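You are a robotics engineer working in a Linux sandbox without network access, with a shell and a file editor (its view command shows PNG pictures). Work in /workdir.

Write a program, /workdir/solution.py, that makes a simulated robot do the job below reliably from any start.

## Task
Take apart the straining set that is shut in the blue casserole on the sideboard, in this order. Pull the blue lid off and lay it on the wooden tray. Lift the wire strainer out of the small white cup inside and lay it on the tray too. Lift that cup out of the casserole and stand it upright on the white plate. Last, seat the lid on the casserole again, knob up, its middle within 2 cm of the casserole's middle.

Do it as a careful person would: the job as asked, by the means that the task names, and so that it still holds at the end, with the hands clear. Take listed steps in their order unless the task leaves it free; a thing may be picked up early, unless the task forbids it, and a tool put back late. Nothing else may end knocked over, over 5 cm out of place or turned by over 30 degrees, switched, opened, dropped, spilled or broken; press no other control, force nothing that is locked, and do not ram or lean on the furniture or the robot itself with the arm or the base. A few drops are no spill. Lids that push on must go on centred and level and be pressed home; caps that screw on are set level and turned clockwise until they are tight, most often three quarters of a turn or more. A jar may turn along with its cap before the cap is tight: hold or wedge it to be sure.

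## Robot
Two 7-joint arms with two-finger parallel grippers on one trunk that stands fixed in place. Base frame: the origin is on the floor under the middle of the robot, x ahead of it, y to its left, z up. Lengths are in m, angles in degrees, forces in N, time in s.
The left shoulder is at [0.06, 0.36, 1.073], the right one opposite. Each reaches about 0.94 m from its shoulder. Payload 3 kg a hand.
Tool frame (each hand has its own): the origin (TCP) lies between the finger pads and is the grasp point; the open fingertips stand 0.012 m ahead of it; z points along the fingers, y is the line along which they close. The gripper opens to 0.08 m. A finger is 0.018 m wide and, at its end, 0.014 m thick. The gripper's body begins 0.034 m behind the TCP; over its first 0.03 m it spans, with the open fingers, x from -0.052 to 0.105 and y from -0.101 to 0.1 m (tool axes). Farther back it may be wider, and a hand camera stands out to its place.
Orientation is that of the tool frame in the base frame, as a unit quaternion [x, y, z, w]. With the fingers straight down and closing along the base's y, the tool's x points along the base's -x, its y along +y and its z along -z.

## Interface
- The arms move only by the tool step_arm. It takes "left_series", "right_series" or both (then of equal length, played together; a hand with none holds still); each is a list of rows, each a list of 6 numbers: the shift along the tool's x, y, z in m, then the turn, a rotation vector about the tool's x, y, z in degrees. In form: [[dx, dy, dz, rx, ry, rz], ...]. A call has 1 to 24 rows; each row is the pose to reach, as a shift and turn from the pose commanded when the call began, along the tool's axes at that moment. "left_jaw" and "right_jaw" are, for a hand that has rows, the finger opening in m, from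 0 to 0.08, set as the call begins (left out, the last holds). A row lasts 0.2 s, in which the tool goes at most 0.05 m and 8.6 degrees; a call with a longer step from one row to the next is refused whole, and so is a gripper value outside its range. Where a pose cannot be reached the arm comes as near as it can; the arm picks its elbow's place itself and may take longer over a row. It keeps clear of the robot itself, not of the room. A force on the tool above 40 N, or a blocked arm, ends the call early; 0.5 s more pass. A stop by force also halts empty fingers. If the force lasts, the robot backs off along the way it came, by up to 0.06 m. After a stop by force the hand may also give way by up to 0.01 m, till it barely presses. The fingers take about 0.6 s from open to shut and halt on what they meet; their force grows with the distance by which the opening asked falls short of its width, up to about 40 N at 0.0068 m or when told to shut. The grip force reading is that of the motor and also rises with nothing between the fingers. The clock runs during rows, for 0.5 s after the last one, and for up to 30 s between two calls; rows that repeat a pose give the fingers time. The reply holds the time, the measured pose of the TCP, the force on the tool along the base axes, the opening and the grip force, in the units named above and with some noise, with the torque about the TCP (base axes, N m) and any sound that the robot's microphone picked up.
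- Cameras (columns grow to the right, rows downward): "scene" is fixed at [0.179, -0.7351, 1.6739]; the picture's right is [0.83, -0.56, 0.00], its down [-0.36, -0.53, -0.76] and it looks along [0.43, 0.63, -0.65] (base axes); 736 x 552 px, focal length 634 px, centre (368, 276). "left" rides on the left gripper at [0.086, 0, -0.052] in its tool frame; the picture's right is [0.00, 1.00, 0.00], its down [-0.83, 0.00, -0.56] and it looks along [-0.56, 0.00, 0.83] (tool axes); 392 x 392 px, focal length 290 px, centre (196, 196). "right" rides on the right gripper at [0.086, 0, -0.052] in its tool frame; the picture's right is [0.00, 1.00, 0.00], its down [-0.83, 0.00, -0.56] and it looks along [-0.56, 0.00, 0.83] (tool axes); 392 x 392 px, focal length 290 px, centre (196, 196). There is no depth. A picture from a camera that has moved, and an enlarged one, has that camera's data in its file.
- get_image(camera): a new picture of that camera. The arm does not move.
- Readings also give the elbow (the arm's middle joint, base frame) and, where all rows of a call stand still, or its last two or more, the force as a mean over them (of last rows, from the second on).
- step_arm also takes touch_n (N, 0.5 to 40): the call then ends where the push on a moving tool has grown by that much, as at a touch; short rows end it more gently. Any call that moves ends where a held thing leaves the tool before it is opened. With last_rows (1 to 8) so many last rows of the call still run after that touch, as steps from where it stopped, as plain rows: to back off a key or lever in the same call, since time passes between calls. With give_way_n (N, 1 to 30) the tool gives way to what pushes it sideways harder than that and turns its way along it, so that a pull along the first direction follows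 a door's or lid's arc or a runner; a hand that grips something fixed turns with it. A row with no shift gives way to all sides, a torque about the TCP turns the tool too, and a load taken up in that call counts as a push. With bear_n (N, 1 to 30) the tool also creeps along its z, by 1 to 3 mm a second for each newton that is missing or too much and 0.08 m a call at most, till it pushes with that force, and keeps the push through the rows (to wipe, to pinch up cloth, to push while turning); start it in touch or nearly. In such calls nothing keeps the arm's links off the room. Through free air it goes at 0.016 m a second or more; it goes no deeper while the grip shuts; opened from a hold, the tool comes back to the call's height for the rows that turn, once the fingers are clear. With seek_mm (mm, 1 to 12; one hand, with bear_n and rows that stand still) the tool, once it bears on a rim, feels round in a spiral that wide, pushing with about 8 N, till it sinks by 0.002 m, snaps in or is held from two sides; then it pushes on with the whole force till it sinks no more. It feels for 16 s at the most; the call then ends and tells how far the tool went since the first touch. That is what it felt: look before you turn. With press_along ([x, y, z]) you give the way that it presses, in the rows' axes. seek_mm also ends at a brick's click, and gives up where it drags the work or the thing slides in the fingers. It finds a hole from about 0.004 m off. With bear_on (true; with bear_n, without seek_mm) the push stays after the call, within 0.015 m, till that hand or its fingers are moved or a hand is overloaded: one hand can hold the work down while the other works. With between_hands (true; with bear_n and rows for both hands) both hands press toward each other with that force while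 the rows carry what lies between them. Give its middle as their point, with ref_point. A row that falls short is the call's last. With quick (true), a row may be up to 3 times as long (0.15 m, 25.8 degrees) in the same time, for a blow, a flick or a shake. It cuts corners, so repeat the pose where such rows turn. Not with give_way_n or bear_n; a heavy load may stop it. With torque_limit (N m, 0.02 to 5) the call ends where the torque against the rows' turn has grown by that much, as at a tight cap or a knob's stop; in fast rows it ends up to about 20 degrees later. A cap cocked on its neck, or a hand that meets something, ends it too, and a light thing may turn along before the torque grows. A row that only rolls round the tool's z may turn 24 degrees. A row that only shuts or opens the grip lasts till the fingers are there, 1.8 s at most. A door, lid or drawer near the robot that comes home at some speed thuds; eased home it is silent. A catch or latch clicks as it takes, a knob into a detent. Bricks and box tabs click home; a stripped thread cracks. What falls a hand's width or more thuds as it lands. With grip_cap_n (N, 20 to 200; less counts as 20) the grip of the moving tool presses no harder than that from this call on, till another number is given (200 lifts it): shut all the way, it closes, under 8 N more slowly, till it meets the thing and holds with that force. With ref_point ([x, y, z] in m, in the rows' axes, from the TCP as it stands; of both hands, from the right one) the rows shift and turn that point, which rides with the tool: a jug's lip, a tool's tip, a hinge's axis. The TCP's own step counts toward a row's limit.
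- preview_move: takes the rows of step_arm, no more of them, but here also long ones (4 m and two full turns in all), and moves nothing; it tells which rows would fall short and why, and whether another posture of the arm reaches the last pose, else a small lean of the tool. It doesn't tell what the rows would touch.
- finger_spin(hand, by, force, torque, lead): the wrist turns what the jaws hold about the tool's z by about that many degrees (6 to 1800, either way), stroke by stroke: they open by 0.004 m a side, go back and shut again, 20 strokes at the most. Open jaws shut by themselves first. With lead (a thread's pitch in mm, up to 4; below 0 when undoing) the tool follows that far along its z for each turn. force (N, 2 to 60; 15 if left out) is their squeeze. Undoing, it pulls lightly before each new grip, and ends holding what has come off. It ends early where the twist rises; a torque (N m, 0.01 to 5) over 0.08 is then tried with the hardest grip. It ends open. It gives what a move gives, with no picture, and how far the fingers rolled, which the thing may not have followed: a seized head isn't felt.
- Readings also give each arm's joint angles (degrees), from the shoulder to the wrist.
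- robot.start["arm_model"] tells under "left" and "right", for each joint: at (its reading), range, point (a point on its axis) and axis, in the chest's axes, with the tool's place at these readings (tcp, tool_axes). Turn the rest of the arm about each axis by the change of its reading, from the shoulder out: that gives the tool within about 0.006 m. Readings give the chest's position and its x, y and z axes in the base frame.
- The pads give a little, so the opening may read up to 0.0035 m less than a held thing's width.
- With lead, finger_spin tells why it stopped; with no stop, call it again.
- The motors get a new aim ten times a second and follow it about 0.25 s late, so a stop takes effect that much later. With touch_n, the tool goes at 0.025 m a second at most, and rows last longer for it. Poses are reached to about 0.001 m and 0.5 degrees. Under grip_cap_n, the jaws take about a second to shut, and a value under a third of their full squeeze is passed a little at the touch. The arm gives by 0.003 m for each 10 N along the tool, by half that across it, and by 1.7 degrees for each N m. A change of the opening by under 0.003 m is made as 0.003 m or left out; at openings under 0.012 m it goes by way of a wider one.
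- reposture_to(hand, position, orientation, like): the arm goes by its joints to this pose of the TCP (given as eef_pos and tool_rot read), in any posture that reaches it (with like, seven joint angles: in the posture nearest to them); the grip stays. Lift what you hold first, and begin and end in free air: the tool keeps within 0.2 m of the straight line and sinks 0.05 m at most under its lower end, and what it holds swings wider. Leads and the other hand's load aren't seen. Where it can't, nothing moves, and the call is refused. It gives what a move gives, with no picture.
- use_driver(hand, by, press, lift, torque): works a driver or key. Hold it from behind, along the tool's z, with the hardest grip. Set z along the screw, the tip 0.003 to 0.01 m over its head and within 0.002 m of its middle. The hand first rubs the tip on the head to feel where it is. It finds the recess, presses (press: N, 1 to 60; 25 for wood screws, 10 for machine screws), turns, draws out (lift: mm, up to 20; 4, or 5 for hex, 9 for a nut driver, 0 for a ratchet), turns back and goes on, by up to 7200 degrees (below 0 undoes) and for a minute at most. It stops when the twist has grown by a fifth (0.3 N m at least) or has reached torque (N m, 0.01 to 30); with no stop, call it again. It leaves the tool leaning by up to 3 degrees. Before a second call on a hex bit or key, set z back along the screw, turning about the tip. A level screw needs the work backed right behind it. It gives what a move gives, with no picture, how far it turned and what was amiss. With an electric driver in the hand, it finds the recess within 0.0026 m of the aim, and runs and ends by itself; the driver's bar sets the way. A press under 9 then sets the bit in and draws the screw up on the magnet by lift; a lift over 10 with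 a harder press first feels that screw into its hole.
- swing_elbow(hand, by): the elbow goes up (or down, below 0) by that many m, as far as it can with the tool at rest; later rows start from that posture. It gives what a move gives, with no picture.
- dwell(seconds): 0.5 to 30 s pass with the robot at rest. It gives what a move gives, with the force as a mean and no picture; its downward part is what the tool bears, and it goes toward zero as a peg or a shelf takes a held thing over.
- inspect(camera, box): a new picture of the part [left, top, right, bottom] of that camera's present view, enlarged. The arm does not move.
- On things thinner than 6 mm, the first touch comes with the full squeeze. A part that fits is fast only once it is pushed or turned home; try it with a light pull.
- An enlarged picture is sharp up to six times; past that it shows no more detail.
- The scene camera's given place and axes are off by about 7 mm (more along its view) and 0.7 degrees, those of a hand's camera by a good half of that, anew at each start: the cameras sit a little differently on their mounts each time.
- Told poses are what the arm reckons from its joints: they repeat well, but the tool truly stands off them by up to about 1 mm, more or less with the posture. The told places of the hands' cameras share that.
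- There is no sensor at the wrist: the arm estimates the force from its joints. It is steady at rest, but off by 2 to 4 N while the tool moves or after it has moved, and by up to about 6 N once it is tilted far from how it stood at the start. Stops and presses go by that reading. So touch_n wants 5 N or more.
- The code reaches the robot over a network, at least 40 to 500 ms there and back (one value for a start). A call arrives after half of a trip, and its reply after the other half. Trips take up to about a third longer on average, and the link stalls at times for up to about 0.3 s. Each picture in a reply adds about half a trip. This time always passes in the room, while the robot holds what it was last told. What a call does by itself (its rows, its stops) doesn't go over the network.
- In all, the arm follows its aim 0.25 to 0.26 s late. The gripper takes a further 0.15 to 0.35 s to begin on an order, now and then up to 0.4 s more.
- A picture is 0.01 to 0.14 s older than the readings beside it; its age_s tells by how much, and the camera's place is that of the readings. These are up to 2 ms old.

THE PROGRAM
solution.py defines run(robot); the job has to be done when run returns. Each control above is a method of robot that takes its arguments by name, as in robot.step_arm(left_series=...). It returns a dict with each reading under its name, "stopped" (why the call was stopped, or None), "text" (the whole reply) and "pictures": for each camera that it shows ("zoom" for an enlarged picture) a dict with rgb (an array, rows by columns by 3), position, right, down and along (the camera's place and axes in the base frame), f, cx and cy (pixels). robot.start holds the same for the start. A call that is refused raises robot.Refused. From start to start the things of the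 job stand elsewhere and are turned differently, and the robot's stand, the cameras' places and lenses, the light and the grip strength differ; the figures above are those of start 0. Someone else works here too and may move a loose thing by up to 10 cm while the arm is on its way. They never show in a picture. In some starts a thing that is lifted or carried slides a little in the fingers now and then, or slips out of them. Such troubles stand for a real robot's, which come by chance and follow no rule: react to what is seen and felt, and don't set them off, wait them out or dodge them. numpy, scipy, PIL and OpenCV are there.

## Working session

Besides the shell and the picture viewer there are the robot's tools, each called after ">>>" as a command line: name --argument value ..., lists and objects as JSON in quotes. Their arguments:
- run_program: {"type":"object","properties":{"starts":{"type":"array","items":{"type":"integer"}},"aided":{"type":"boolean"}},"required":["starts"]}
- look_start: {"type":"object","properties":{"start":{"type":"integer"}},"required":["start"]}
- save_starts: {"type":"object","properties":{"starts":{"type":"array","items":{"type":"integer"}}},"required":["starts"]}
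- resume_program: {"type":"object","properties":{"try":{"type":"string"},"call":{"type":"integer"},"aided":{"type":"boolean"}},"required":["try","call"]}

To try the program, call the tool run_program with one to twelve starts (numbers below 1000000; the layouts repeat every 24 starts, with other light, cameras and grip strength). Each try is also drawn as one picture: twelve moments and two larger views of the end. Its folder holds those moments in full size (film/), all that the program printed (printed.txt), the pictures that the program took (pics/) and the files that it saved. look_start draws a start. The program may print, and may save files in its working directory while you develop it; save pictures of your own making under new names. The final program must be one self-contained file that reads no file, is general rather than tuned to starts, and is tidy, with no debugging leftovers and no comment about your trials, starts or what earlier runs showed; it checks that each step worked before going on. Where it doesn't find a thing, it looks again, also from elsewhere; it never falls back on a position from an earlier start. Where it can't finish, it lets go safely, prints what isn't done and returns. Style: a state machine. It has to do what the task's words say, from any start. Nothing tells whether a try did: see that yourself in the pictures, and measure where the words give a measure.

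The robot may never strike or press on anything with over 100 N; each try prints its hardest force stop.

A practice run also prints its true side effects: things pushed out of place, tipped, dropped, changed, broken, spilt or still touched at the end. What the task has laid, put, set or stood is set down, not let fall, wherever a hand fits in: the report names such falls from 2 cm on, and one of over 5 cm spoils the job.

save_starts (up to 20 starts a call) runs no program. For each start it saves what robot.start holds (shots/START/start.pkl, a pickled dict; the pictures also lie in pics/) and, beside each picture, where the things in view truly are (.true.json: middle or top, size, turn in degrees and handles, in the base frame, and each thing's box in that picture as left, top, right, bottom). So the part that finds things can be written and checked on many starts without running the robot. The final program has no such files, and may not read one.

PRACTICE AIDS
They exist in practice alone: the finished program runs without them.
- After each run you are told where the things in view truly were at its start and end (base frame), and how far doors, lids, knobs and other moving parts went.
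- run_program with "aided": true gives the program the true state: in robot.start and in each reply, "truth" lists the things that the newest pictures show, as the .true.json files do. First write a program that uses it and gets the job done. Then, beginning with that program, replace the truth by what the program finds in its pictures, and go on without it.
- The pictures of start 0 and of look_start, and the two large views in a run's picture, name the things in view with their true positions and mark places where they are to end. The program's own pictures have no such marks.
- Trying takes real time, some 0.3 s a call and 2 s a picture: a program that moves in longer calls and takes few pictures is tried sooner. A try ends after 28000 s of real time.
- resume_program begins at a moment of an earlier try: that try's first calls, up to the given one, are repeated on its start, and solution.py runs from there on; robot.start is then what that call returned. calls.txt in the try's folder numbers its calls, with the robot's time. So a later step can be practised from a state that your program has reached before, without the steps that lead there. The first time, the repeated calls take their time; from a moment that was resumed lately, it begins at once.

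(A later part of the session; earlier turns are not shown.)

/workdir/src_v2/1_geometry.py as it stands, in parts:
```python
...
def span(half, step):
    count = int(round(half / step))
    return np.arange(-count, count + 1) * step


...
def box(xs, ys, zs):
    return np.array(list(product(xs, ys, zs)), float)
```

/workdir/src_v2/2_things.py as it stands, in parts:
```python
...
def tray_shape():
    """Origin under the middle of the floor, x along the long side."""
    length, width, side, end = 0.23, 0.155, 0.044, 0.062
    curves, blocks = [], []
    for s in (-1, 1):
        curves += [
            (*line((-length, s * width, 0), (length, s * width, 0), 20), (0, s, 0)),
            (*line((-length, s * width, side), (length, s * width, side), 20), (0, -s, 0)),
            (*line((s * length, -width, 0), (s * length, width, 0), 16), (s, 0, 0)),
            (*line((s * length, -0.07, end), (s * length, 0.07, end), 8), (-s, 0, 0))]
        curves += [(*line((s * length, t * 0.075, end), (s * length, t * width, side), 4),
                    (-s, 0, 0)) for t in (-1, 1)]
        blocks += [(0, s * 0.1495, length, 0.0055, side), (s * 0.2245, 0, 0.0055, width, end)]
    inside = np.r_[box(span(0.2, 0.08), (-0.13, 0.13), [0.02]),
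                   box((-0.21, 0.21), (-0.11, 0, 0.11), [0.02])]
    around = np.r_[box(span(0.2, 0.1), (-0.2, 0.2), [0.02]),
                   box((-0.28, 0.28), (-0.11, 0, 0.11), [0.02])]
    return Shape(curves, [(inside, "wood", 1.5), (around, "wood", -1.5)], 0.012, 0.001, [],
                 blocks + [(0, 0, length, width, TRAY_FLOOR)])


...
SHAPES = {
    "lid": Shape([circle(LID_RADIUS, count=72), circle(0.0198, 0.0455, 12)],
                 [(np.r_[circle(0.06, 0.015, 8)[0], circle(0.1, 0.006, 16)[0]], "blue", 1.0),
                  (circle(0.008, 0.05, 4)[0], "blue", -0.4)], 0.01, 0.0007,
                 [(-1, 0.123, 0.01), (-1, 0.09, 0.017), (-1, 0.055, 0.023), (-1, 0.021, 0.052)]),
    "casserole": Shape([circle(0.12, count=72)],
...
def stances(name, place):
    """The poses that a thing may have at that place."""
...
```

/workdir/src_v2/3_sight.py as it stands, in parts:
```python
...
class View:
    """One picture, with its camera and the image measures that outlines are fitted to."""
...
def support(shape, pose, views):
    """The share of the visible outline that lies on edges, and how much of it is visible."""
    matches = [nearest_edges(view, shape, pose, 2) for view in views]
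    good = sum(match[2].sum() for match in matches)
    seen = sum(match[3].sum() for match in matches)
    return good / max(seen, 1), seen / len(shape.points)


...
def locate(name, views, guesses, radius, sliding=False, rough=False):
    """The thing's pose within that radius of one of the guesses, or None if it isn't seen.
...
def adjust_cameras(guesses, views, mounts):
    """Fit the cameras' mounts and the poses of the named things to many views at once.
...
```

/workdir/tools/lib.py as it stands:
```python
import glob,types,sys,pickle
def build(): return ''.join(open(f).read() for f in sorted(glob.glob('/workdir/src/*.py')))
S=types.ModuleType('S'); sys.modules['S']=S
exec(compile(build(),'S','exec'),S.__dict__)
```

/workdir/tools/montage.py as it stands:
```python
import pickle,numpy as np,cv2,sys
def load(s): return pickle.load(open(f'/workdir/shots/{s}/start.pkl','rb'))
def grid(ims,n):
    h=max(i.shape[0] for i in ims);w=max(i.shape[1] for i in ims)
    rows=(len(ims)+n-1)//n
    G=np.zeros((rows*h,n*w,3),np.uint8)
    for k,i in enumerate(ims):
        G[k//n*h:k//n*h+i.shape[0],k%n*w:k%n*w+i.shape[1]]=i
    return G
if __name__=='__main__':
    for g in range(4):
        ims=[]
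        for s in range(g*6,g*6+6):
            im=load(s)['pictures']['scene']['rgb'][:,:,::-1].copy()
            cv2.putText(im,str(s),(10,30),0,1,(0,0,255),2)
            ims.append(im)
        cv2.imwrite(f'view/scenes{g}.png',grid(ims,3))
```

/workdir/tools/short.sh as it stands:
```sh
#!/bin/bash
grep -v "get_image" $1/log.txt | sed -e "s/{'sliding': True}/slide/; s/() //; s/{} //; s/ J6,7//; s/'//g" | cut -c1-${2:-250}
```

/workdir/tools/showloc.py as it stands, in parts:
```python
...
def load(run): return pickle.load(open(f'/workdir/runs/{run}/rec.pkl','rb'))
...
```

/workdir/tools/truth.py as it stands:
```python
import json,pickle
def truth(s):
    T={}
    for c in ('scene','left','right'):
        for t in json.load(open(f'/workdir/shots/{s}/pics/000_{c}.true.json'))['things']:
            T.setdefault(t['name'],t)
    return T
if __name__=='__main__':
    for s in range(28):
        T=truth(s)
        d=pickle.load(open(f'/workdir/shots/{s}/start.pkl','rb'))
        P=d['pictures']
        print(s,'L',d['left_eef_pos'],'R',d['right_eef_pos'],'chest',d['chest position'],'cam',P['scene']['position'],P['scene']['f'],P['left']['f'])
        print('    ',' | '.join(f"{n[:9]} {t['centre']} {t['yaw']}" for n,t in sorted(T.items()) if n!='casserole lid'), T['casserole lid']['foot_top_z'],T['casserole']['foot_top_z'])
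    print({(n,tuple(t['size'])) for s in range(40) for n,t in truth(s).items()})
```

```bash
cd /workdir && bash tools/short.sh runs/007_start1 220 | grep -v "rows" | head -150; cat tools/draw.py tools/t_plan.py
```

```text
== SURVEY lay the lid on the tray t=0
  LOCATE lid views [0, 1, 2] r 0.80 {sliding: True, rough: True} -> ok [0.7009 -0.2126 0.9335 | 0.0 0.0 0.0] score 1.32 sup 0.92 seen 0.90 true [0.681, -0.22, 0.954] [0.924, 0.985] tilt 0 err 19.9 7.4 1.4s
  LOCATE plate views [0, 1, 2] r 0.80 {sliding: True, rough: True} -> ok [0.7138 0.1119 0.8400 | 0.0 0.0 0.0] score 1.89 sup 0.87 seen 1.28 true [0.694, 0.106, 0.83] [0.82, 0.841] tilt 0 err 19.8 5.9 0.8s
  LOCATE tray views [0, 1, 2] r 0.80 {sliding: True, rough: True} -> ok [0.6815 -0.6908 0.8200 | 83.7 0.0 0.0] score 1.78 sup 0.84 seen 0.68 true [0.661, -0.697, 0.851] [0.82, 0.882] tilt 0 err 20.5 6.2 2.3s
== CALIBRATE lay the lid on the tray t=0
  LOCATE lid views [3] r 0.06 {sliding: True, rough: True} -> MISS [0.6145 -0.1078 0.9335 | 0.0 0.0 0.0] score 0.40 sup 0.71 seen 0.08 true [0.681, -0.22, 0.954] [0.924, 0.985] tilt 0 err -66.5 112.2 0.2s
  LOCATE lid views [4] r 0.06 {sliding: True, rough: True} -> ok [0.7001 -0.2128 0.9335 | 0.0 0.0 0.0] score 1.59 sup 1.00 seen 1.00 true [0.681, -0.22, 0.954] [0.924, 0.985] tilt 0 err 19.1 7.2 0.2s
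  LOCATE lid views [5] r 0.06 {sliding: True, rough: True} -> ok [0.6792 -0.2255 0.9335 | 0.0 0.0 0.0] score 1.13 sup 0.98 seen 1.00 true [0.681, -0.22, 0.954] [0.924, 0.985] tilt 0 err -1.8 -5.5 0.1s
  LOCATE lid views [6] r 0.06 {sliding: True, rough: True} -> ok [0.6817 -0.2251 0.9335 | 0.0 0.0 0.0] score 1.17 sup 0.90 seen 1.00 true [0.681, -0.22, 0.954] [0.924, 0.985] tilt 0 err 0.7 -5.1 0.1s
  LOCATE lid views [7] r 0.06 {sliding: True, rough: True} -> ok [0.6832 -0.2240 0.9335 | 0.0 0.0 0.0] score 1.07 sup 0.90 seen 1.00 true [0.681, -0.22, 0.954] [0.924, 0.985] tilt 0 err 2.2 -4.0 0.2s
  LOCATE lid views [8] r 0.06 {sliding: True, rough: True} -> ok [0.7006 -0.2129 0.9335 | 0.0 0.0 0.0] score 1.53 sup 1.00 seen 0.83 true [0.681, -0.22, 0.954] [0.924, 0.985] tilt 0 err 19.6 7.1 0.1s
  LOCATE lid views [9] r 0.06 {sliding: True, rough: True} -> MISS [0.6932 -0.2659 0.9335 | 0.0 0.0 0.0] score 0.00 sup 1.00 seen 0.01 true [0.681, -0.22, 0.954] [0.924, 0.985] tilt 0 err 12.2 -45.9 0.1s
  LOCATE lid views [10] r 0.06 {sliding: True, rough: True} -> MISS [0.6469 -0.2486 0.9335 | 0.0 0.0 0.0] score 0.00 sup 0.00 seen 0.00 true [0.681, -0.22, 0.954] [0.924, 0.985] tilt 0 err -34.1 -28.6 0.1s
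  LOCATE lid views [11] r 0.06 {sliding: True, rough: True} -> ok [0.7013 -0.2117 0.9335 | 0.0 0.0 0.0] score 1.01 sup 0.88 seen 0.69 true [0.681, -0.22, 0.954] [0.924, 0.985] tilt 0 err 20.3 8.3 0.2s
  LOCATE lid views [12] r 0.06 {sliding: True, rough: True} -> ok [0.6778 -0.2211 0.9335 | 0.0 0.0 0.0] score 1.25 sup 0.55 seen 1.00 true [0.681, -0.22, 0.954] [0.924, 0.985] tilt 0 err -3.2 -1.1 0.2s
  LOCATE lid views [13] r 0.06 {sliding: True, rough: True} -> ok [0.6802 -0.2230 0.9335 | 0.0 0.0 0.0] score 1.23 sup 0.49 seen 1.00 true [0.681, -0.22, 0.954] [0.924, 0.985] tilt 0 err -0.8 -3.0 0.2s
  LOCATE lid views [14] r 0.06 {sliding: True, rough: True} -> ok [0.6826 -0.2227 0.9335 | 0.0 0.0 0.0] score 1.27 sup 0.50 seen 1.00 true [0.681, -0.22, 0.954] [0.924, 0.985] tilt 0 err 1.6 -2.7 0.2s
  LOCATE lid views [15] r 0.06 {sliding: True, rough: True} -> ok [0.6997 -0.2133 0.9335 | 0.0 0.0 0.0] score 1.47 sup 1.00 seen 0.71 true [0.681, -0.22, 0.954] [0.924, 0.985] tilt 0 err 18.7 6.7 0.2s
  LOCATE plate views [3] r 0.06 {sliding: True, rough: True} -> ok [0.6953 0.1043 0.8400 | 0.0 0.0 0.0] score 2.09 sup 0.63 seen 1.00 true [0.694, 0.106, 0.83] [0.82, 0.841] tilt 0 err 1.3 -1.7 0.1s
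  LOCATE plate views [4] r 0.06 {sliding: True, rough: True} -> ok [0.7138 0.1117 0.8400 | 0.0 0.0 0.0] score 2.14 sup 1.00 seen 1.00 true [0.694, 0.106, 0.83] [0.82, 0.841] tilt 0 err 19.8 5.7 0.2s
  LOCATE plate views [5] r 0.06 {sliding: True, rough: True} -> MISS [0.7066 0.0031 0.8400 | 0.0 0.0 0.0] score 0.55 sup 0.14 seen 0.23 true [0.694, 0.106, 0.83] [0.82, 0.841] tilt 0 err 12.6 -102.9 0.2s
  LOCATE plate views [6] r 0.06 {sliding: True, rough: True} -> MISS [0.6902 0.0831 0.8400 | 0.0 0.0 0.0] score 0.84 sup 0.38 seen 0.13 true [0.694, 0.106, 0.83] [0.82, 0.841] tilt 0 err -3.8 -22.9 0.1s
  LOCATE plate views [7] r 0.06 {sliding: True, rough: True} -> ok [0.6958 0.0972 0.8400 | 0.0 0.0 0.0] score 1.38 sup 1.00 seen 0.25 true [0.694, 0.106, 0.83] [0.82, 0.841] tilt 0 err 1.8 -8.8 0.1s
  LOCATE plate views [8] r 0.06 {sliding: True, rough: True} -> ok [0.7139 0.1127 0.8400 | 0.0 0.0 0.0] score 1.81 sup 1.00 seen 0.47 true [0.694, 0.106, 0.83] [0.82, 0.841] tilt 0 err 19.9 6.7 0.2s
  LOCATE plate views [9] r 0.06 {sliding: True, rough: True} -> MISS [0.6598 0.0759 0.8400 | 0.0 0.0 0.0] score 0.00 sup 0.00 seen 0.00 true [0.694, 0.106, 0.83] [0.82, 0.841] tilt 0 err -34.2 -30.1 0.1s
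  LOCATE plate views [10] r 0.06 {sliding: True, rough: True} -> MISS [0.6598 0.0759 0.8400 | 0.0 0.0 0.0] score 0.00 sup 0.00 seen 0.00 true [0.694, 0.106, 0.83] [0.82, 0.841] tilt 0 err -34.2 -30.1 0.1s
  LOCATE plate views [11] r 0.06 {sliding: True, rough: True} -> ok [0.7138 0.1117 0.8400 | 0.0 0.0 0.0] score 2.13 sup 1.00 seen 1.00 true [0.694, 0.106, 0.83] [0.82, 0.841] tilt 0 err 19.8 5.7 0.1s
  LOCATE plate views [12] r 0.06 {sliding: True, rough: True} -> MISS [0.6784 0.0977 0.8400 | 0.0 0.0 0.0] score 1.17 sup 0.55 seen 0.18 true [0.694, 0.106, 0.83] [0.82, 0.841] tilt 0 err -15.6 -8.3 0.2s
  LOCATE plate views [13] r 0.06 {sliding: True, rough: True} -> ok [0.6859 0.0949 0.8400 | 0.0 0.0 0.0] score 1.74 sup 1.00 seen 0.40 true [0.694, 0.106, 0.83] [0.82, 0.841] tilt 0 err -8.1 -11.1 0.2s
  LOCATE plate views [14] r 0.06 {sliding: True, rough: True} -> ok [0.6896 0.0895 0.8400 | 0.0 0.0 0.0] score 1.72 sup 0.69 seen 0.65 true [0.694, 0.106, 0.83] [0.82, 0.841] tilt 0 err -4.4 -16.5 0.1s
  LOCATE plate views [15] r 0.06 {sliding: True, rough: True} -> MISS [0.7141 0.0847 0.8400 | 0.0 0.0 0.0] score 0.67 sup 0.25 seen 0.07 true [0.694, 0.106, 0.83] [0.82, 0.841] tilt 0 err 20.1 -21.3 0.2s
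  LOCATE tray views [3] r 0.06 {sliding: True, rough: True} -> MISS [0.6215 -0.7208 0.8200 | 83.7 0.0 0.0] score 0.00 sup 0.00 seen 0.00 true [0.661, -0.697, 0.851] [0.82, 0.882] tilt 0 err -39.5 -23.8 0.2s
  LOCATE tray views [4] r 0.06 {sliding: True, rough: True} -> ok [0.6816 -0.6907 0.8200 | 83.6 0.0 0.0] score 1.93 sup 1.00 seen 0.42 true [0.661, -0.697, 0.851] [0.82, 0.882] tilt 0 err 20.6 6.3 0.2s
  LOCATE tray views [5] r 0.06 {sliding: True, rough: True} -> ok [0.6573 -0.7107 0.8200 | 83.8 0.0 0.0] score 1.48 sup 0.70 seen 0.39 true [0.661, -0.697, 0.851] [0.82, 0.882] tilt 0 err -3.7 -13.7 0.1s
  LOCATE tray views [6] r 0.06 {sliding: True, rough: True} -> MISS [0.7118 -0.7006 0.8200 | 87.9 0.0 0.0] score 1.26 sup 0.78 seen 0.16 true [0.661, -0.697, 0.851] [0.82, 0.882] tilt 0 err 50.8 -3.6 0.1s
  LOCATE tray views [7] r 0.06 {sliding: True, rough: True} -> MISS [0.6918 -0.6764 0.8200 | 82.3 0.0 0.0] score 0.95 sup 0.43 seen 0.10 true [0.661, -0.697, 0.851] [0.82, 0.882] tilt 0 err 30.8 20.6 0.1s
  LOCATE tray views [8] r 0.06 {sliding: True, rough: True} -> ok [0.6816 -0.6907 0.8200 | 83.6 0.0 0.0] score 1.93 sup 1.00 seen 0.42 true [0.661, -0.697, 0.851] [0.82, 0.882] tilt 0 err 20.6 6.3 0.2s
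  LOCATE tray views [9] r 0.06 {sliding: True, rough: True} -> ok [0.6571 -0.6973 0.8200 | 83.9 0.0 0.0] score 1.69 sup 0.52 seen 0.44 true [0.661, -0.697, 0.851] [0.82, 0.882] tilt 0 err -3.9 -0.3 0.1s
  LOCATE tray views [10] r 0.06 {sliding: True, rough: True} -> ok [0.6575 -0.7068 0.8200 | 83.9 0.0 0.0] score 1.73 sup 0.68 seen 0.48 true [0.661, -0.697, 0.851] [0.82, 0.882] tilt 0 err -3.5 -9.8 0.1s
  LOCATE tray views [11] r 0.06 {sliding: True, rough: True} -> MISS [0.6809 -0.6901 0.8200 | 83.8 0.0 0.0] score 1.55 sup 1.00 seen 0.20 true [0.661, -0.697, 0.851] [0.82, 0.882] tilt 0 err 19.9 6.9 0.2s
  LOCATE tray views [12] r 0.06 {sliding: True, rough: True} -> MISS [0.6940 -0.6960 0.8200 | 85.2 0.0 0.0] score 1.11 sup 0.85 seen 0.14 true [0.661, -0.697, 0.851] [0.82, 0.882] tilt 0 err 33.0 1.0 0.2s
  LOCATE tray views [13] r 0.06 {sliding: True, rough: True} -> MISS [0.7479 -0.6307 0.8200 | 108.1 0.0 0.0] score 0.13 sup 0.67 seen 0.12 true [0.661, -0.697, 0.851] [0.82, 0.882] tilt 0 err 86.9 66.3 0.3s
  LOCATE tray views [14] r 0.06 {sliding: True, rough: True} -> MISS [0.5969 -0.6263 0.8200 | 92.2 0.0 0.0] score 0.07 sup 0.83 seen 0.04 true [0.661, -0.697, 0.851] [0.82, 0.882] tilt 0 err -64.1 70.7 0.2s
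  LOCATE tray views [15] r 0.06 {sliding: True, rough: True} -> ok [0.6816 -0.6907 0.8200 | 83.6 0.0 0.0] score 1.93 sup 1.00 seen 0.42 true [0.661, -0.697, 0.851] [0.82, 0.882] tilt 0 err 20.6 6.3 0.3s
  mounts {scene: [0.0001 0.0027 -0.0086 | 0.2 -0.6 -0.5], left: [0.0011 -0.0008 -0.0043 | 0.3 0.4 0.2], right: [0.0025 0.0005 -0.0039 | 0.2 0.2 -0.7]}
  layout {lid: [0.6812 -0.2199 0.9335 | 0.0 0.0 0.0], casserole: [0.6812 -0.2199 0.9310 | 0.0 0.0 0.0], plate: [0.6926 0.1047 0.8400 | 0.0 0.0 0.0], tray: [0.6620 -0.6977 0.8200 | 83.7 0.0 0.0], cup: [0.6812 -0.2199 0.87
== LOOK lay the lid on the tray t=43
  LOCATE lid views [16, 17, 18] r 0.12 -> ok [0.6809 -0.2197 0.9338 | -0.0 -0.2 0.1] score 1.51 sup 0.97 seen 3.00 true [0.681, -0.22, 0.954] [0.924, 0.985] tilt 0 err -0.1 0.3 0.5s
  LOCATE plate views [16, 17, 18] r 0.12 slide -> ok [0.6921 0.1046 0.8400 | 0.0 0.0 0.0] score 1.93 sup 0.93 seen 1.18 true [0.694, 0.106, 0.83] [0.82, 0.841] tilt 0 err -1.9 -1.4 0.3s
  plan right cost 0.0 hold [0.0000 0.0000 0.0400 | 180.0 0.0 180.0] grasp [0.6808 -0.2198 0.9738 | -168.0 0.2 179.9] release [0.6664 -0.6579 0.8785 | 153.7 0.0 -180.0] rest [0.6664 -0.6579 0.8385 | -26.3 0.0 0.0]
== GRASP lay the lid on the tray t=59
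  LOCATE lid views [19] r 0.12 slide -> ok [0.6810 -0.2203 0.9338 | -0.0 -0.2 0.1] score 1.35 sup 0.93 seen 0.70 true [0.681, -0.22, 0.954] [0.924, 0.985] tilt 0 err -0.0 -0.3 0.1s
== CARRY lay the lid on the tray t=79
  HELD lid thought [0.6658 -0.6570 0.9657 | -26.4 -0.5 0.2] true [0.666, -0.658, 0.985] [0.954, 1.017] 0 -128.0
  LOCATE tray views [20, 21, 22] r 0.12 slide -> ok [0.6624 -0.6973 0.8200 | 83.6 0.0 0.0] score 1.52 sup 0.92 seen 0.60 true [0.661, -0.697, 0.851] [0.82, 0.882] tilt 0 err 1.4 -0.3 0.7s
  plan right cost 0.0 hold [0.0000 0.0000 0.0400 | 180.0 0.0 180.0] grasp [0.6808 -0.2198 0.9738 | -168.0 0.2 179.9] release [0.6664 -0.6579 0.8785 | 153.7 0.0 -180.0] rest [0.6664 -0.6579 0.8385 | -26.3 0.0 0.0]
== SET_DOWN lay the lid on the tray t=84
== CHECK lay the lid on the tray t=106
  LOCATE lid views [23, 24, 25] r 0.12 -> ok [0.6660 -0.6585 0.8378 | -0.0 -0.1 -0.1] score 1.55 sup 0.99 seen 3.00 true [0.666, -0.659, 0.859] [0.829, 0.889] tilt 0 err 0.0 0.5 0.5s
  layout {lid: [0.6660 -0.6585 0.8378 | -0.0 -0.1 -0.1], casserole: [0.6809 -0.2197 0.9310 | 0.0 0.0 0.0], plate: [0.6926 0.1047 0.8400 | 0.0 0.0 0.0], tray: [0.6620 -0.6977 0.8200 | 83.7 0.0 0.0], cup: [0.6809 -0.2197 0
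== LOOK lay the strainer on the tray t=114
  LOCATE strainer views [26, 27, 28] r 0.12 -> ok [0.6354 -0.2602 0.9073 | 90.0 21.6 -9.5] score 1.04 sup 0.82 seen 3.00 true [0.636, -0.216, 0.89] [0.854, 0.925] tilt 8 err -0.6 -44.2 2.2s
  LOCATE casserole views [26, 27, 28] r 0.12 slide -> ok [0.6806 -0.2196 0.9310 | 0.0 0.0 0.0] score 0.62 sup 0.99 seen 2.64 true [0.681, -0.22, 0.876] [0.82, 0.931] tilt 0 err -0.4 0.4 0.3s
  LOCATE cup views [26, 27, 28] r 0.12 slide -> ok [0.6349 -0.2204 0.8720 | 0.0 0.0 0.0] score 0.42 sup 0.62 seen 3.00 true [0.636, -0.22, 0.849] [0.826, 0.872] tilt 0 err -1.1 -0.4 0.2s
  plan right cost 4.3 hold [0.0580 0.0000 0.0030 | 172.5 16.4 154.9] grasp [0.6350 -0.2052 0.8887 | -94.5 -4.1 166.5] release [0.5883 -0.8134 0.8619 | -51.2 10.3 163.9] rest [0.6286 -0.8550 0.8660 | 133.7 7.0 -8.0]
== GRASP lay the strainer on the tray t=126
  LOCATE strainer views [29] r 0.12 slide -> ok [0.6350 -0.2596 0.9073 | 89.9 21.6 -9.6] score 1.09 sup 0.66 seen 0.97 true [0.636, -0.216, 0.89] [0.854, 0.925] tilt 8 err -1.0 -43.6 0.1s
== CARRY lay the strainer on the tray t=148
  HELD strainer thought [0.6286 -0.8551 1.0087 | 133.9 7.0 -7.9] true [0.595, -0.822, 1.003] [0.968, 1.037] 7 -46.0
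  LOCATE tray views [30, 31, 32] r 0.12 slide -> ok [0.6619 -0.6979 0.8200 | 83.8 0.0 0.0] score 1.40 sup 0.89 seen 0.70 true [0.661, -0.697, 0.851] [0.82, 0.882] tilt 0 err 0.9 -0.9 0.6s
  LOCATE lid views [30, 31, 32] r 0.12 slide -> ok [0.6698 -0.6663 0.8378 | -0.0 -0.1 -0.1] score 0.68 sup 0.87 seen 1.00 true [0.666, -0.659, 0.859] [0.829, 0.889] tilt 0 err 3.8 -7.3 0.3s
  HELD strainer thought [0.6278 -0.8632 1.0091 | 133.9 7.0 -7.9] true [0.594, -0.83, 1.003] [0.968, 1.038] 7 -46.0
  LOCATE tray views [33, 34, 35] r 0.12 slide -> ok [0.6619 -0.6979 0.8200 | 83.8 0.0 0.0] score 1.42 sup 0.89 seen 0.71 true [0.661, -0.697, 0.851] [0.82, 0.882] tilt 0 err 0.9 -0.9 0.5s
  LOCATE lid views [33, 34, 35] r 0.12 slide -> ok [0.6683 -0.6670 0.8378 | -0.0 -0.1 -0.1] score 0.68 sup 0.85 seen 1.00 true [0.666, -0.659, 0.859] [0.829, 0.889] tilt 0 err 2.3 -8.0 0.3s
  plan right cost 4.3 hold [0.0580 0.0000 0.0030 | 172.5 16.4 154.9] grasp [0.6350 -0.2052 0.8887 | -94.5 -4.1 166.5] release [0.5874 -0.8213 0.8619 | -51.2 10.3 163.9] rest [0.6278 -0.8629 0.8660 | 133.7 7.0 -8.0]
== SET_DOWN lay the strainer on the tray t=157
== CHECK lay the strainer on the tray t=178
  LOCATE strainer views [36, 37, 38] r 0.12 -> ok [0.6238 -0.8587 0.8667 | 134.3 15.7 0.9] score 0.92 sup 0.91 seen 3.00 true [0.593, -0.828, 0.853] [0.827, 0.878] tilt 3 err 30.8 -30.7 2.2s
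  LOCATE lid views [36, 37, 38] r 0.12 slide -> ok [0.6655 -0.6586 0.8378 | -0.0 -0.1 -0.1] score 1.30 sup 0.99 seen 1.01 true [0.666, -0.659, 0.859] [0.829, 0.889] tilt 0 err -0.5 0.4 0.2s
  layout {lid: [0.6655 -0.6586 0.8378 | -0.0 -0.1 -0.1], casserole: [0.6809 -0.2197 0.9310 | 0.0 0.0 0.0], plate: [0.6926 0.1047 0.8400 | 0.0 0.0 0.0], tray: [0.6620 -0.6977 0.8200 | 83.7 0.0 0.0], cup: [0.6349 -0.2204 0
== LOOK stand the cup on the plate t=194
  LOCATE cup views [39, 40, 41] r 0.12 -> ok [0.6356 -0.2188 0.8714 | 0.0 1.1 -0.5] score 0.62 sup 0.92 seen 3.00 true [0.636, -0.22, 0.849] [0.826, 0.872] tilt 0 err -0.4 1.2 0.2s
  LOCATE casserole views [39, 40, 41] r 0.12 slide -> ok [0.6808 -0.2196 0.9310 | 0.0 0.0 0.0] score 0.62 sup 0.87 seen 2.50 true [0.681, -0.22, 0.876] [0.82, 0.931] tilt 0 err -0.2 0.4 0.3s
  plan right cost 2.2 hold [0.0425 0.0000 -0.0070 | -90.0 -12.0 180.0] grasp [0.6759 -0.2320 0.8638 | -107.8 -12.8 179.1] release [0.6653 0.0721 0.8630 | 140.0 -12.0 180.0] rest [0.6926 0.1047 0.8700 | -130.0 0.0 0.0]
== GRASP stand the cup on the plate t=208
  LOCATE cup views [42] r 0.12 slide -> ok [0.6354 -0.2188 0.8714 | 0.0 1.1 -0.5] score 0.68 sup 0.75 seen 1.00 true [0.636, -0.22, 0.849] [0.826, 0.872] tilt 0 err -0.6 1.2 0.1s
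== CARRY stand the cup on the plate t=230
  HELD cup thought [0.6927 0.1055 1.0125 | -129.9 0.1 0.1] true [0.691, 0.104, 0.988] [0.962, 1.014] 4 158.0
  LOCATE plate views [43, 44, 45] r 0.12 slide -> ok [0.6936 0.1054 0.8400 | 0.0 0.0 0.0] score 2.34 sup 0.93 seen 2.42 true [0.694, 0.106, 0.83] [0.82, 0.841] tilt 0 err -0.4 -0.6 0.3s
  plan right cost 2.2 hold [0.0425 0.0000 -0.0070 | -90.0 -12.0 180.0] grasp [0.6759 -0.2320 0.8638 | -107.8 -12.8 179.1] release [0.6653 0.0721 0.8630 | 140.0 -12.0 180.0] rest [0.6926 0.1047 0.8700 | -130.0 0.0 0.0]
== SET_DOWN stand the cup on the plate t=234
== CHECK stand the cup on the plate t=254
  LOCATE cup views [46, 47, 48] r 0.12 -> ok [0.6927 0.1033 0.8695 | 0.0 0.8 -1.8] score 0.71 sup 1.00 seen 3.00 true [0.692, 0.103, 0.847] [0.824, 0.87] tilt 0 err 0.7 0.3 0.2s
  LOCATE plate views [46, 47, 48] r 0.12 slide -> ok [0.6937 0.1062 0.8400 | 0.0 0.0 0.0] score 2.23 sup 1.00 seen 3.00 true [0.694, 0.106, 0.83] [0.82, 0.841] tilt 0 err -0.3 0.2 0.3s
  layout {lid: [0.6655 -0.6586 0.8378 | -0.0 -0.1 -0.1], casserole: [0.6809 -0.2197 0.9310 | 0.0 0.0 0.0], plate: [0.6926 0.1047 0.8400 | 0.0 0.0 0.0], tray: [0.6620 -0.6977 0.8200 | 83.7 0.0 0.0], cup: [0.6927 0.1033 0.
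== LOOK seat the lid on the casserole t=264
  LOCATE casserole views [49, 50, 51] r 0.12 -> ok [0.6807 -0.2196 0.9310 | 0.0 0.0 0.0] score 0.72 sup 0.98 seen 3.00 true [0.681, -0.22, 0.876] [0.82, 0.931] tilt 0 err -0.3 0.4 0.3s
  LOCATE plate views [49, 50, 51] r 0.12 slide -> ok [0.6921 0.1047 0.8400 | 0.0 0.0 0.0] score 1.92 sup 0.93 seen 1.18 true [0.694, 0.106, 0.83] [0.82, 0.841] tilt 0 err -1.9 -1.3 0.3s
  LOCATE lid views [52, 53, 54] r 0.12 -> ok [0.6661 -0.6584 0.8380 | -0.0 -0.2 -0.1] score 1.55 sup 0.99 seen 3.00 true [0.666, -0.659, 0.859] [0.829, 0.889] tilt 0 err 0.1 0.6 0.5s
  plan right cost 0.0 hold [0.0000 0.0000 0.0400 | 180.0 0.0 180.0] grasp [0.6660 -0.6584 0.8780 | 156.0 0.2 -180.0] release [0.6807 -0.2196 0.9735 | -170.0 0.0 -180.0] rest [0.6807 -0.2196 0.9335 | 10.0 0.0 0.0]
== GRASP seat the lid on the casserole t=288
  LOCATE lid views [55] r 0.12 slide -> ok [0.6664 -0.6590 0.8380 | -0.0 -0.2 -0.1] score 1.47 sup 0.98 seen 0.77 true [0.666, -0.659, 0.859] [0.829, 0.889] tilt 0 err 0.4 0.0 0.1s
== CARRY seat the lid on the casserole t=305
  HELD lid thought [0.6807 -0.2199 0.9646 | 9.9 -0.1 -0.0] true [0.68, -0.22, 0.985] [0.955, 1.016] 0 -94.0
  LOCATE casserole views [56, 57, 58] r 0.12 slide -> MISS [0.6822 -0.2226 0.9310 | 0.0 0.0 0.0] score 0.18 sup 0.91 seen 0.65 true [0.681, -0.22, 0.876] [0.82, 0.931] tilt 0 err 1.2 -2.6 0.4s
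!! TROUBLE carry Trouble(the casserole is no longer where it was)
== RECOVER seat the lid on the casserole t=310
== LOOK seat the lid on the casserole t=338
  LOCATE casserole views [59, 60, 61] r 0.12 -> ok [0.6808 -0.2195 0.9310 | 0.0 0.0 0.0] score 0.72 sup 0.99 seen 3.00 true [0.681, -0.22, 0.876] [0.82, 0.931] tilt 0 err -0.2 0.5 0.4s
  LOCATE plate views [59, 60, 61] r 0.12 slide -> ok [0.6922 0.1046 0.8400 | 0.0 0.0 0.0] score 1.93 sup 0.92 seen 1.18 true [0.694, 0.106, 0.83] [0.82, 0.841] tilt 0 err -1.8 -1.4 0.3s
  LOCATE lid views [62, 63, 64] r 0.12 -> ok [0.6673 -0.6574 0.8380 | 45.1 -0.1 -0.1] score 1.55 sup 0.99 seen 3.00 true [0.667, -0.658, 0.859] [0.829, 0.889] tilt 0 err 0.3 0.6 0.4s
  plan right cost 0.0 hold [0.0000 0.0000 0.0400 | 180.0 0.0 180.0] grasp [0.6672 -0.6573 0.8780 | 153.1 0.1 180.0] release [0.6808 -0.2195 0.9735 | -170.0 0.0 -180.0] rest [0.6808 -0.2195 0.9335 | 10.0 0.0 0.0]
== GRASP seat the lid on the casserole t=359
  LOCATE lid views [65] r 0.12 slide -> ok [0.6675 -0.6577 0.8380 | 45.1 -0.1 -0.1] score 1.46 sup 0.98 seen 0.79 true [0.667, -0.658, 0.859] [0.829, 0.889] tilt 0 err 0.5 0.3 0.2s
== CARRY seat the lid on the casserole t=377
  HELD lid thought [0.6805 -0.2203 0.9648 | 9.9 0.1 -0.1] true [0.681, -0.22, 0.986] [0.955, 1.017] 0 -91.0
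  LOCATE casserole views [66, 67, 68] r 0.12 slide -> MISS [0.6805 -0.2218 0.9310 | 0.0 0.0 0.0] score 0.19 sup 0.86 seen 0.68 true [0.681, -0.22, 0.876] [0.82, 0.931] tilt 0 err -0.5 -1.8 0.4s
!! TROUBLE carry Trouble(the casserole is no longer where it was)
== RECOVER seat the lid on the casserole t=382
== LOOK seat the lid on the casserole t=412
  LOCATE casserole views [69, 70, 71] r 0.12 -> ok [0.6808 -0.2195 0.9310 | 0.0 0.0 0.0] score 0.72 sup 0.99 seen 3.00 true [0.681, -0.22, 0.876] [0.82, 0.931] tilt 0 err -0.2 0.5 0.3s
  LOCATE plate views [69, 70, 71] r 0.12 slide -> ok [0.6922 0.1047 0.8400 | 0.0 0.0 0.0] score 1.93 sup 0.96 seen 1.17 true [0.694, 0.106, 0.83] [0.82, 0.841] tilt 0 err -1.8 -1.3 0.3s
  LOCATE lid views [72, 73, 74] r 0.12 -> ok [0.6683 -0.6579 0.8380 | 0.0 -0.3 0.0] score 1.56 sup 0.99 seen 3.00 true [0.668, -0.658, 0.859] [0.829, 0.889] tilt 0 err 0.3 0.1 0.8s
  plan right cost 0.0 hold [0.0000 0.0000 0.0400 | 180.0 0.0 180.0] grasp [0.6682 -0.6579 0.8780 | 156.0 0.2 179.9] release [0.6808 -0.2195 0.9735 | -170.0 0.0 -180.0] rest [0.6808 -0.2195 0.9335 | 10.0 0.0 0.0]
== GRASP seat the lid on the casserole t=433
  LOCATE lid views [75] r 0.12 slide -> ok [0.6686 -0.6585 0.8380 | 0.0 -0.3 0.0] score 1.48 sup 0.98 seen 0.77 true [0.668, -0.658, 0.859] [0.829, 0.889] tilt 0 err 0.6 -0.5 0.1s
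!! TROUBLE grasp Trouble(the right hand was stopped: stopped in row 7 (right hand): the held thing left the tool; the commanded pose is now the measured one)
== RECOVER seat the lid on the casserole t=450
== LOOK seat the lid on the casserole t=452
  LOCATE casserole views [76, 77, 78] r 0.12 -> ok [0.6808 -0.2196 0.9310 | 0.0 0.0 0.0] score 0.72 sup 0.98 seen 3.00 true [0.681, -0.22, 0.876] [0.82, 0.931] tilt 0 err -0.2 0.4 0.4s
  LOCATE plate views [76, 77, 78] r 0.12 slide -> ok [0.6920 0.1044 0.8400 | 0.0 0.0 0.0] score 1.92 sup 0.93 seen 1.20 true [0.694, 0.106, 0.83] [0.82, 0.841] tilt 0 err -2.0 -1.6 0.3s
  LOCATE lid views [79, 80, 81] r 0.12 -> ok [0.6673 -0.6590 0.8382 | -0.0 -0.1 0.0] score 1.56 sup 0.99 seen 3.00 true [0.667, -0.659, 0.859] [0.829, 0.889] tilt 0 err 0.3 -0.0 0.5s
  plan right cost 0.0 hold [0.0000 0.0000 0.0400 | 180.0 0.0 180.0] grasp [0.6672 -0.6590 0.8782 | 156.0 0.1 179.9] release [0.6808 -0.2196 0.9735 | -170.0 0.0 -180.0] rest [0.6808 -0.2196 0.9335 | 10.0 0.0 0.0]
== GRASP seat the lid on the casserole t=475
  LOCATE lid views [82] r 0.12 slide -> ok [0.6670 -0.6593 0.8382 | -0.0 -0.1 0.0] score 1.47 sup 0.98 seen 0.77 true [0.667, -0.659, 0.859] [0.829, 0.889] tilt 0 err 0.0 -0.3 0.1s
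== CARRY seat the lid on the casserole t=492
  HELD lid thought [0.6801 -0.2205 0.9644 | 10.3 0.0 -0.1] true [0.679, -0.221, 0.985] [0.953, 1.016] 0 -94.0
  LOCATE casserole views [83, 84, 85] r 0.12 slide -> MISS [0.6821 -0.2228 0.9310 | 0.0 0.0 0.0] score 0.17 sup 0.85 seen 0.65 true [0.681, -0.22, 0.876] [0.82, 0.931] tilt 0 err 1.1 -2.8 0.4s
  plan right cost 0.0 hold [0.0000 0.0000 0.0400 | 180.0 0.0 180.0] grasp [0.6672 -0.6590 0.8782 | 156.0 0.1 179.9] release [0.6808 -0.2196 0.9735 | -170.0 0.0 -180.0] rest [0.6808 -0.2196 0.9335 | 10.0 0.0 0.0]
== SET_DOWN seat the lid on the casserole t=498
== CHECK seat the lid on the casserole t=518
  LOCATE lid views [86, 87, 88] r 0.12 -> ok [0.6788 -0.2198 0.9337 | 0.0 -0.3 0.1] score 1.50 sup 0.97 seen 3.00 true [0.679, -0.22, 0.954] [0.924, 0.985] tilt 0 err -0.2 0.2 0.6s
  LOCATE plate views [86, 87, 88] r 0.12 slide -> ok [0.6922 0.1048 0.8400 | 0.0 0.0 0.0] score 1.94 sup 0.91 seen 1.17 true [0.694, 0.106, 0.83] [0.82, 0.841] tilt 0 err -1.8 -1.2 0.2s
  layout {lid: [0.6788 -0.2198 0.9337 | 0.0 -0.3 0.1], casserole: [0.6788 -0.2198 0.9310 | 0.0 0.0 0.0], plate: [0.6926 0.1047 0.8400 | 0.0 0.0 0.0], tray: [0.6620 -0.6977 0.8200 | 83.7 0.0 0.0], cup: [0.6927 0.1033 0.86
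== FINAL_CHECK  t=526
  LOCATE strainer views [89, 90, 91] r 0.12 -> ok [0.6222 -0.8585 0.8672 | 133.6 16.5 -3.8] score 0.92 sup 0.93 seen 3.00 true [0.593, -0.828, 0.853] [0.827, 0.878] tilt 3 err 29.2 -30.5 2.3s
  LOCATE cup views [92, 93, 94] r 0.12 -> ok [0.6933 0.1023 0.8680 | 0.0 0.1 1.3] score 0.74 sup 0.96 seen 3.00 true [0.692, 0.103, 0.847] [0.824, 0.87] tilt 0 err 1.3 -0.7 0.2s
  LOCATE plate views [92, 93, 94] r 0.12 slide -> ok [0.6931 0.1053 0.8400 | 0.0 0.0 0.0] score 2.27 sup 0.89 seen 3.00 true [0.694, 0.106, 0.83] [0.82, 0.841] tilt 0 err -0.9 -0.7 0.2s
  layout {lid: [0.6788 -0.2198 0.9337 | 0.0 -0.3 0.1], casserole: [0.6788 -0.2198 0.9310 | 0.0 0.0 0.0], plate: [0.6926 0.1047 0.8400 | 0.0 0.0 0.0], tray: [0.6620 -0.6977 0.8200 | 83.7 0.0 0.0], cup: [0.6933 0.1023 0.86
== FINISH  t=554
import cv2,numpy as np
from lib import S
def draw(view,items,k=2):
    im=cv2.resize(np.ascontiguousarray((255*(view.rgb/255)**0.7).astype(np.uint8)[:,:,::-1]),None,fx=k,fy=k,interpolation=cv2.INTER_CUBIC)
    fr=cv2.resize(view.free,None,fx=k,fy=k)
    im[fr<0.5]=(im[fr<0.5]*0.5+np.array([40,0,40])).astype(np.uint8)
    for name,pose,col in items:
        pl,al,fa=S.outline_in(view,S.SHAPES[name],pose)
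        for p in pl[fa]:
            if abs(p).max()<3000: cv2.circle(im,(int((p[0]+.5)*k),int((p[1]+.5)*k)),1,col,-1)
    return im
import sys,time,resource; sys.path.insert(0,'/workdir/tools')
from lib import S; from S import *
from truth import truth
def layout(s):
    T=truth(s); c=T['casserole']
    L=Layout(shift(*c['centre'][:2],TOP+POT_RIM+LID_SEATED),shift(*T['white plate']['centre'][:2],TOP+PLATE_RIM),shift(*T['wooden tray']['centre'][:2],TOP)@turn(z=T['wooden tray']['yaw']))
    F=shift(*c['centre'][:2],0)@turn(z=c['yaw'])
    return L,F
def desc(L,p,name):
    o='%-5s %.1f'%(p.hand,p.cost)
    for t in (p.grasp,p.release):
        w,tw,sp=posture(p.hand,t)
        body=transform(t,np.r_[PALM,LENS,CUFF]); f=transform(t,np.concatenate([finger(s,OPENING[name]) for s in(-1,1)]))
        o+=' [ln %2.0f tw %4.0f sp %3.0f b %2.0f f %2.0f rm %3.0f]'%(180-lean_of(t),tw,sp*1e3,min(99,L.clearance(body,name).min()*1e3),min(99,L.clearance(f,name).min()*1e3),L.room(body).min()*1e3)
    r=route(p.hand,hover(p.grasp),hover(p.release),0.025,p.hold)
    o+=' path sp %3.0f'%(1e3*posture(p.hand,r)[2].min())
    return o
if __name__=='__main__':
  only=[a for a in sys.argv[1:] if not a.isdigit()]
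  for s in [int(a) for a in sys.argv[1:] if a.isdigit()] or range(24):
    L,F=layout(s)
    for k,(name,goal) in enumerate((('lid','tray'),('strainer','tray'),('cup','plate'),('lid','casserole'))):
        t0=time.time()
        if k==1:
            L.poses['cup']=F@shift(0,-.045,.872); L.poses['strainer']=F@shift(.04,-.045,.9065)@turn(z=180)@turn(y=21.5)@turn(x=-3)
        p=L.plan(name,goal)
        if p is None: print(s,name,'NONE'); break
        x=''
        if name=='strainer':
            e=Rotation.from_matrix((p.release@inverse(p.hold))[:3,:3]).as_euler('ZYX',degrees=True)
            x='s %.3f z %s x %.1f rest %s'%(p.hold[0,3],np.round(p.hold[:3,2],2),p.hold[0,0],np.round(e[1:]))
        if not only or name in only: print('%2d %-8s'%(s,name),desc(L,p,name),x,'%.1fs'%(time.time()-t0))
        L.poses[name]=p.release@inverse(p.hold); L.on[name]=goal
  print(resource.getrusage(0).ru_maxrss/1e3,'MB')
```

```bash
cd /workdir && python3 tools/showloc.py 007_start1 lid:30 casserole:56
```

```text
(no output)
```

View /workdir/view/m.png

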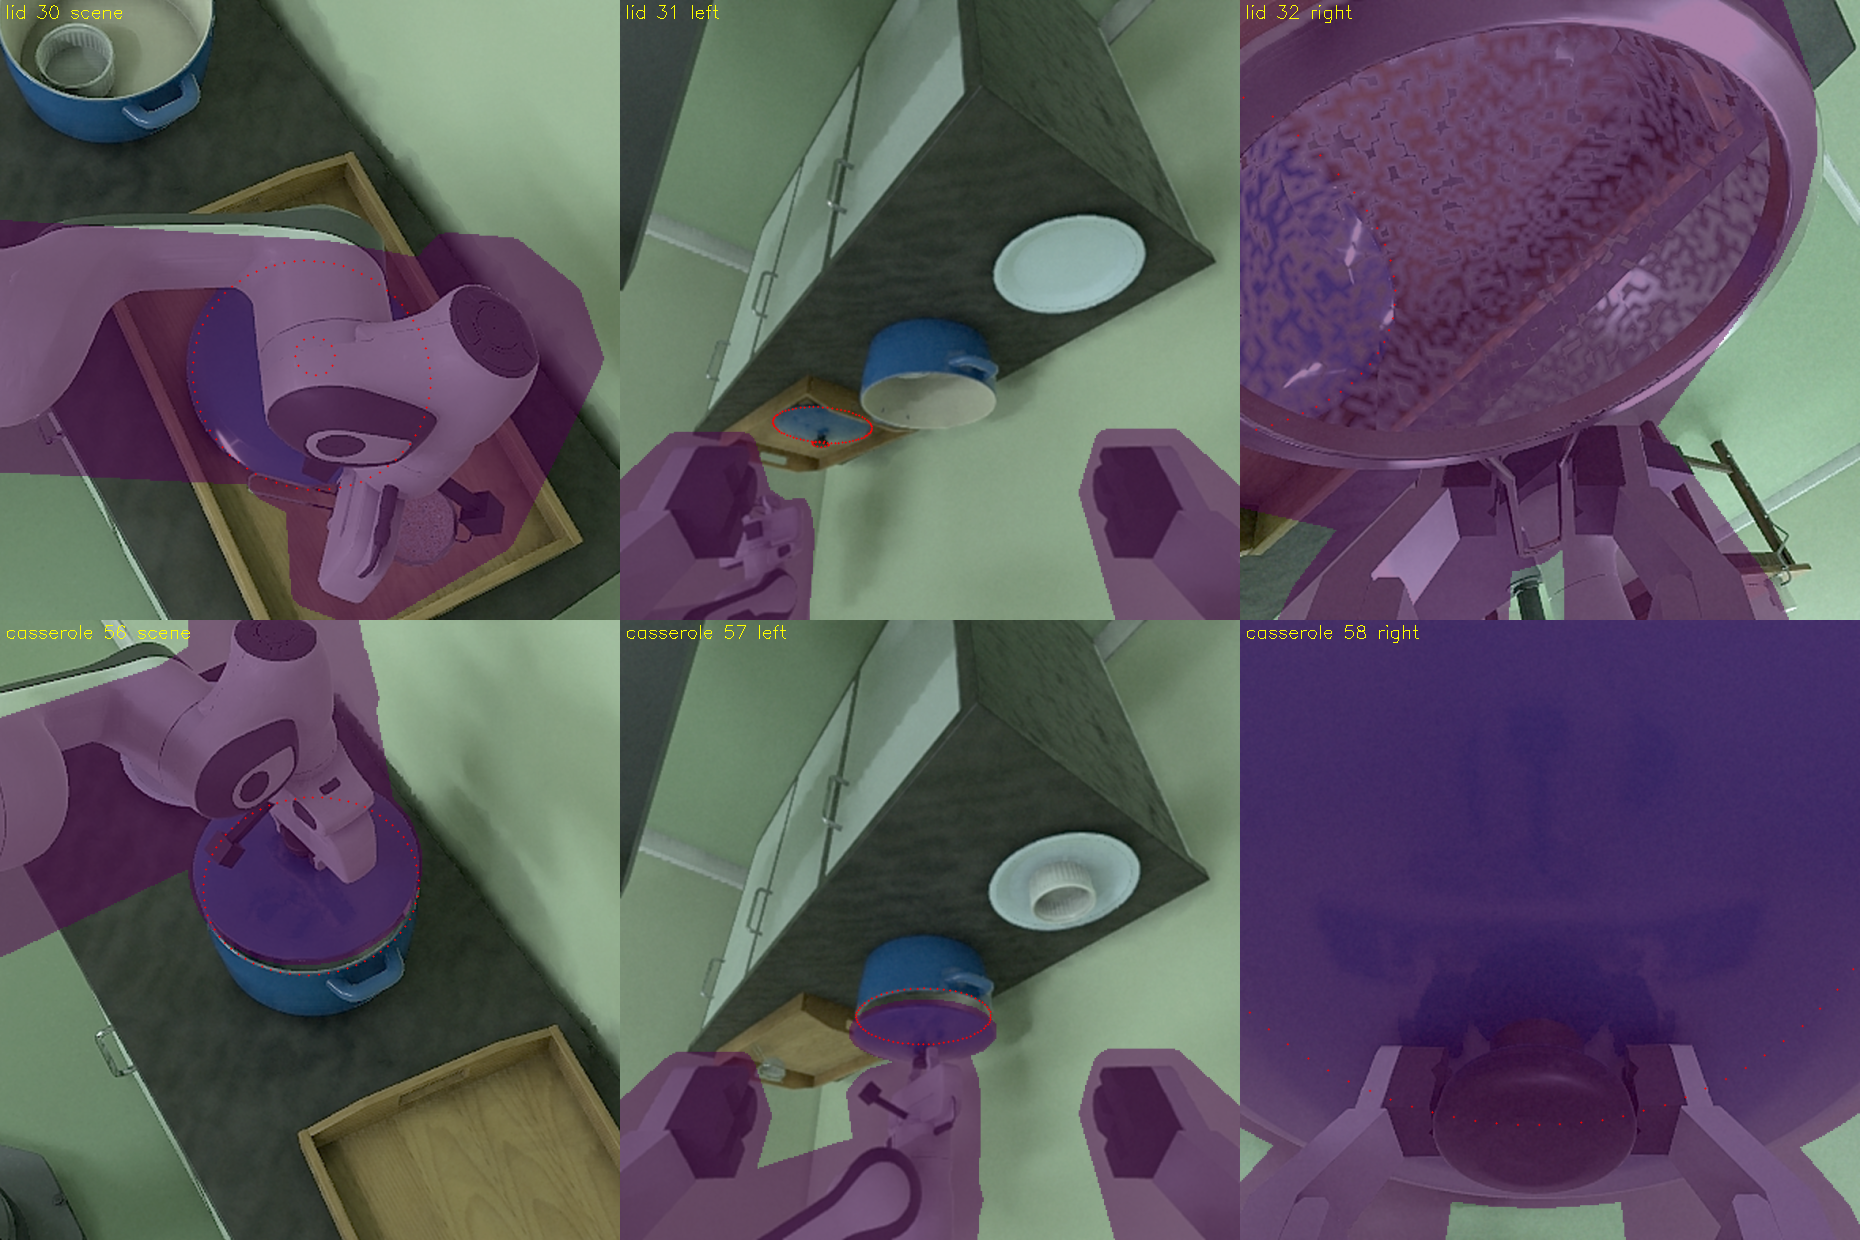

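```bash
cd /workdir && python3 - <<'E'
import re
p='src/2_things.py'; s=open(p).read()
old=s[s.index("    inside = np.r_[box(span(0.2, 0.08), (-0.13"):s.index("    around = np.r_[")]
new='''    inside = np.r_[box(span(0.2, 0.1), (-0.149, 0.149), (0.006, side - 0.006)),
                   box((-0.224, 0.224), (-0.13, 0.13), (0.006, side - 0.004)),
                   box((-0.224, 0.224), (-0.06, 0, 0.06), (0.006, end - 0.006))]
'''
s=s.replace(old,new); open(p,'w').write(s)
E
cat > tools/t_cal.py <<'E'
"""t_cal.py run... : replay the first calibration of recorded runs"""
import sys,time; sys.path.insert(0,'/workdir/tools')
from showloc import *
TN={"lid":"casserole lid","tray":"wooden tray","plate":"white plate"}
for run in sys.argv[1:]:
    R=load(run); Ls=R['locates']
    free={}
    for L in Ls:
        for i,f in zip(L['views'],L['free']): free.setdefault(i,f)
    mounts={c:np.eye(4) for c in ('scene','left','right')}
    def V(i):
        d=R['views'][i]; v=View(d['camera'],d['picture'],mounts)
        v.free=np.unpackbits(free[i])[:v.free.size].reshape(v.free.shape).astype(np.float32); v.index=i; return v
    truth={}
    for d in R['views'][:16]:
        for t in d['truth'] or []: truth.setdefault(t['name'],t)
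    def err(n,p): return '%s %5.1f %5.1f'%(n,*(1e3*(p[:2,3]-truth[TN[n]]['centre'][:2])))
    views=[V(i) for i in range(3)]; found={}
    for name in TN:
        found[name]=locate(name,views,stances(name,(0.65,-0.1))[:1 if name=='lid' else None],0.8,sliding=True,rough=True)
    t0=time.time()
    views=[V(i) for i in range(3,16)]
    P=adjust_cameras(found,views,mounts)
    print(run,'|',*[err(n,p) for n,p in found.items()],'|',*([err(n,p) for n,p in P.items()] if P else ['FAIL']),'%.1fs'%(time.time()-t0))
    if P: print('    sup',*['%s/%s %.2f(%.1f)'%(n,c[0],*support(SHAPES[n],p,[v for v in views if v.camera==c])) for n,p in P.items() for c in mounts])
E
python3 tools/t_cal.py 007_start20 007_start1 007_start3 007_start4 006_start4
```

```text
007_start20 | lid   2.3   5.3 tray  22.7  18.0 plate  14.1  12.9 | FAIL 4.9s
007_start1 | lid  19.9   7.4 tray  20.5   6.1 plate  19.8   5.9 | lid   0.1   0.1 tray   0.9  -0.5 plate  -1.4  -1.4 4.9s
    sup lid/s 0.97(3.2) lid/l 0.91(3.0) lid/r 0.96(3.0) tray/s 1.00(1.5) tray/l 0.73(0.6) tray/r 0.97(1.0) plate/s 1.00(2.5) plate/l 0.84(1.3) plate/r 0.94(1.2)
007_start3 | lid  -0.2   0.8 tray  -0.0 -10.9 plate   4.4   0.8 | lid   0.1  -0.1 tray   0.3  -0.3 plate  -0.6  -0.1 4.8s
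    sup lid/s 0.87(3.8) lid/l 0.92(3.0) lid/r 0.98(3.1) tray/s 0.69(1.5) tray/l 0.66(0.7) tray/r 0.85(1.3) plate/s 1.00(3.7) plate/l 1.00(1.0) plate/r 1.00(0.5)
007_start4 | lid -13.3  -0.6 tray  -7.2  -0.2 plate -11.5  -4.8 | lid  -0.2  -0.3 tray   0.8   0.3 plate  -1.5   0.4 4.6s
    sup lid/s 0.98(3.2) lid/l 0.97(3.0) lid/r 0.98(3.1) tray/s 0.79(1.7) tray/l 0.90(0.5) tray/r 0.98(1.1) plate/s 1.00(3.6) plate/l 0.83(1.2) plate/r 1.00(1.4)
006_start4 | lid -11.6  -1.1 tray  -7.2  -0.2 plate -11.5  -4.8 | lid  -0.2  -0.4 tray   0.8   0.1 plate  -1.2   0.2 4.7s
    sup lid/s 0.97(3.2) lid/l 0.98(3.0) lid/r 0.96(3.0) tray/s 0.79(1.7) tray/l 0.90(0.5) tray/r 0.98(1.1) plate/s 1.00(3.6) plate/l 0.89(1.2) plate/r 1.00(1.4)
```

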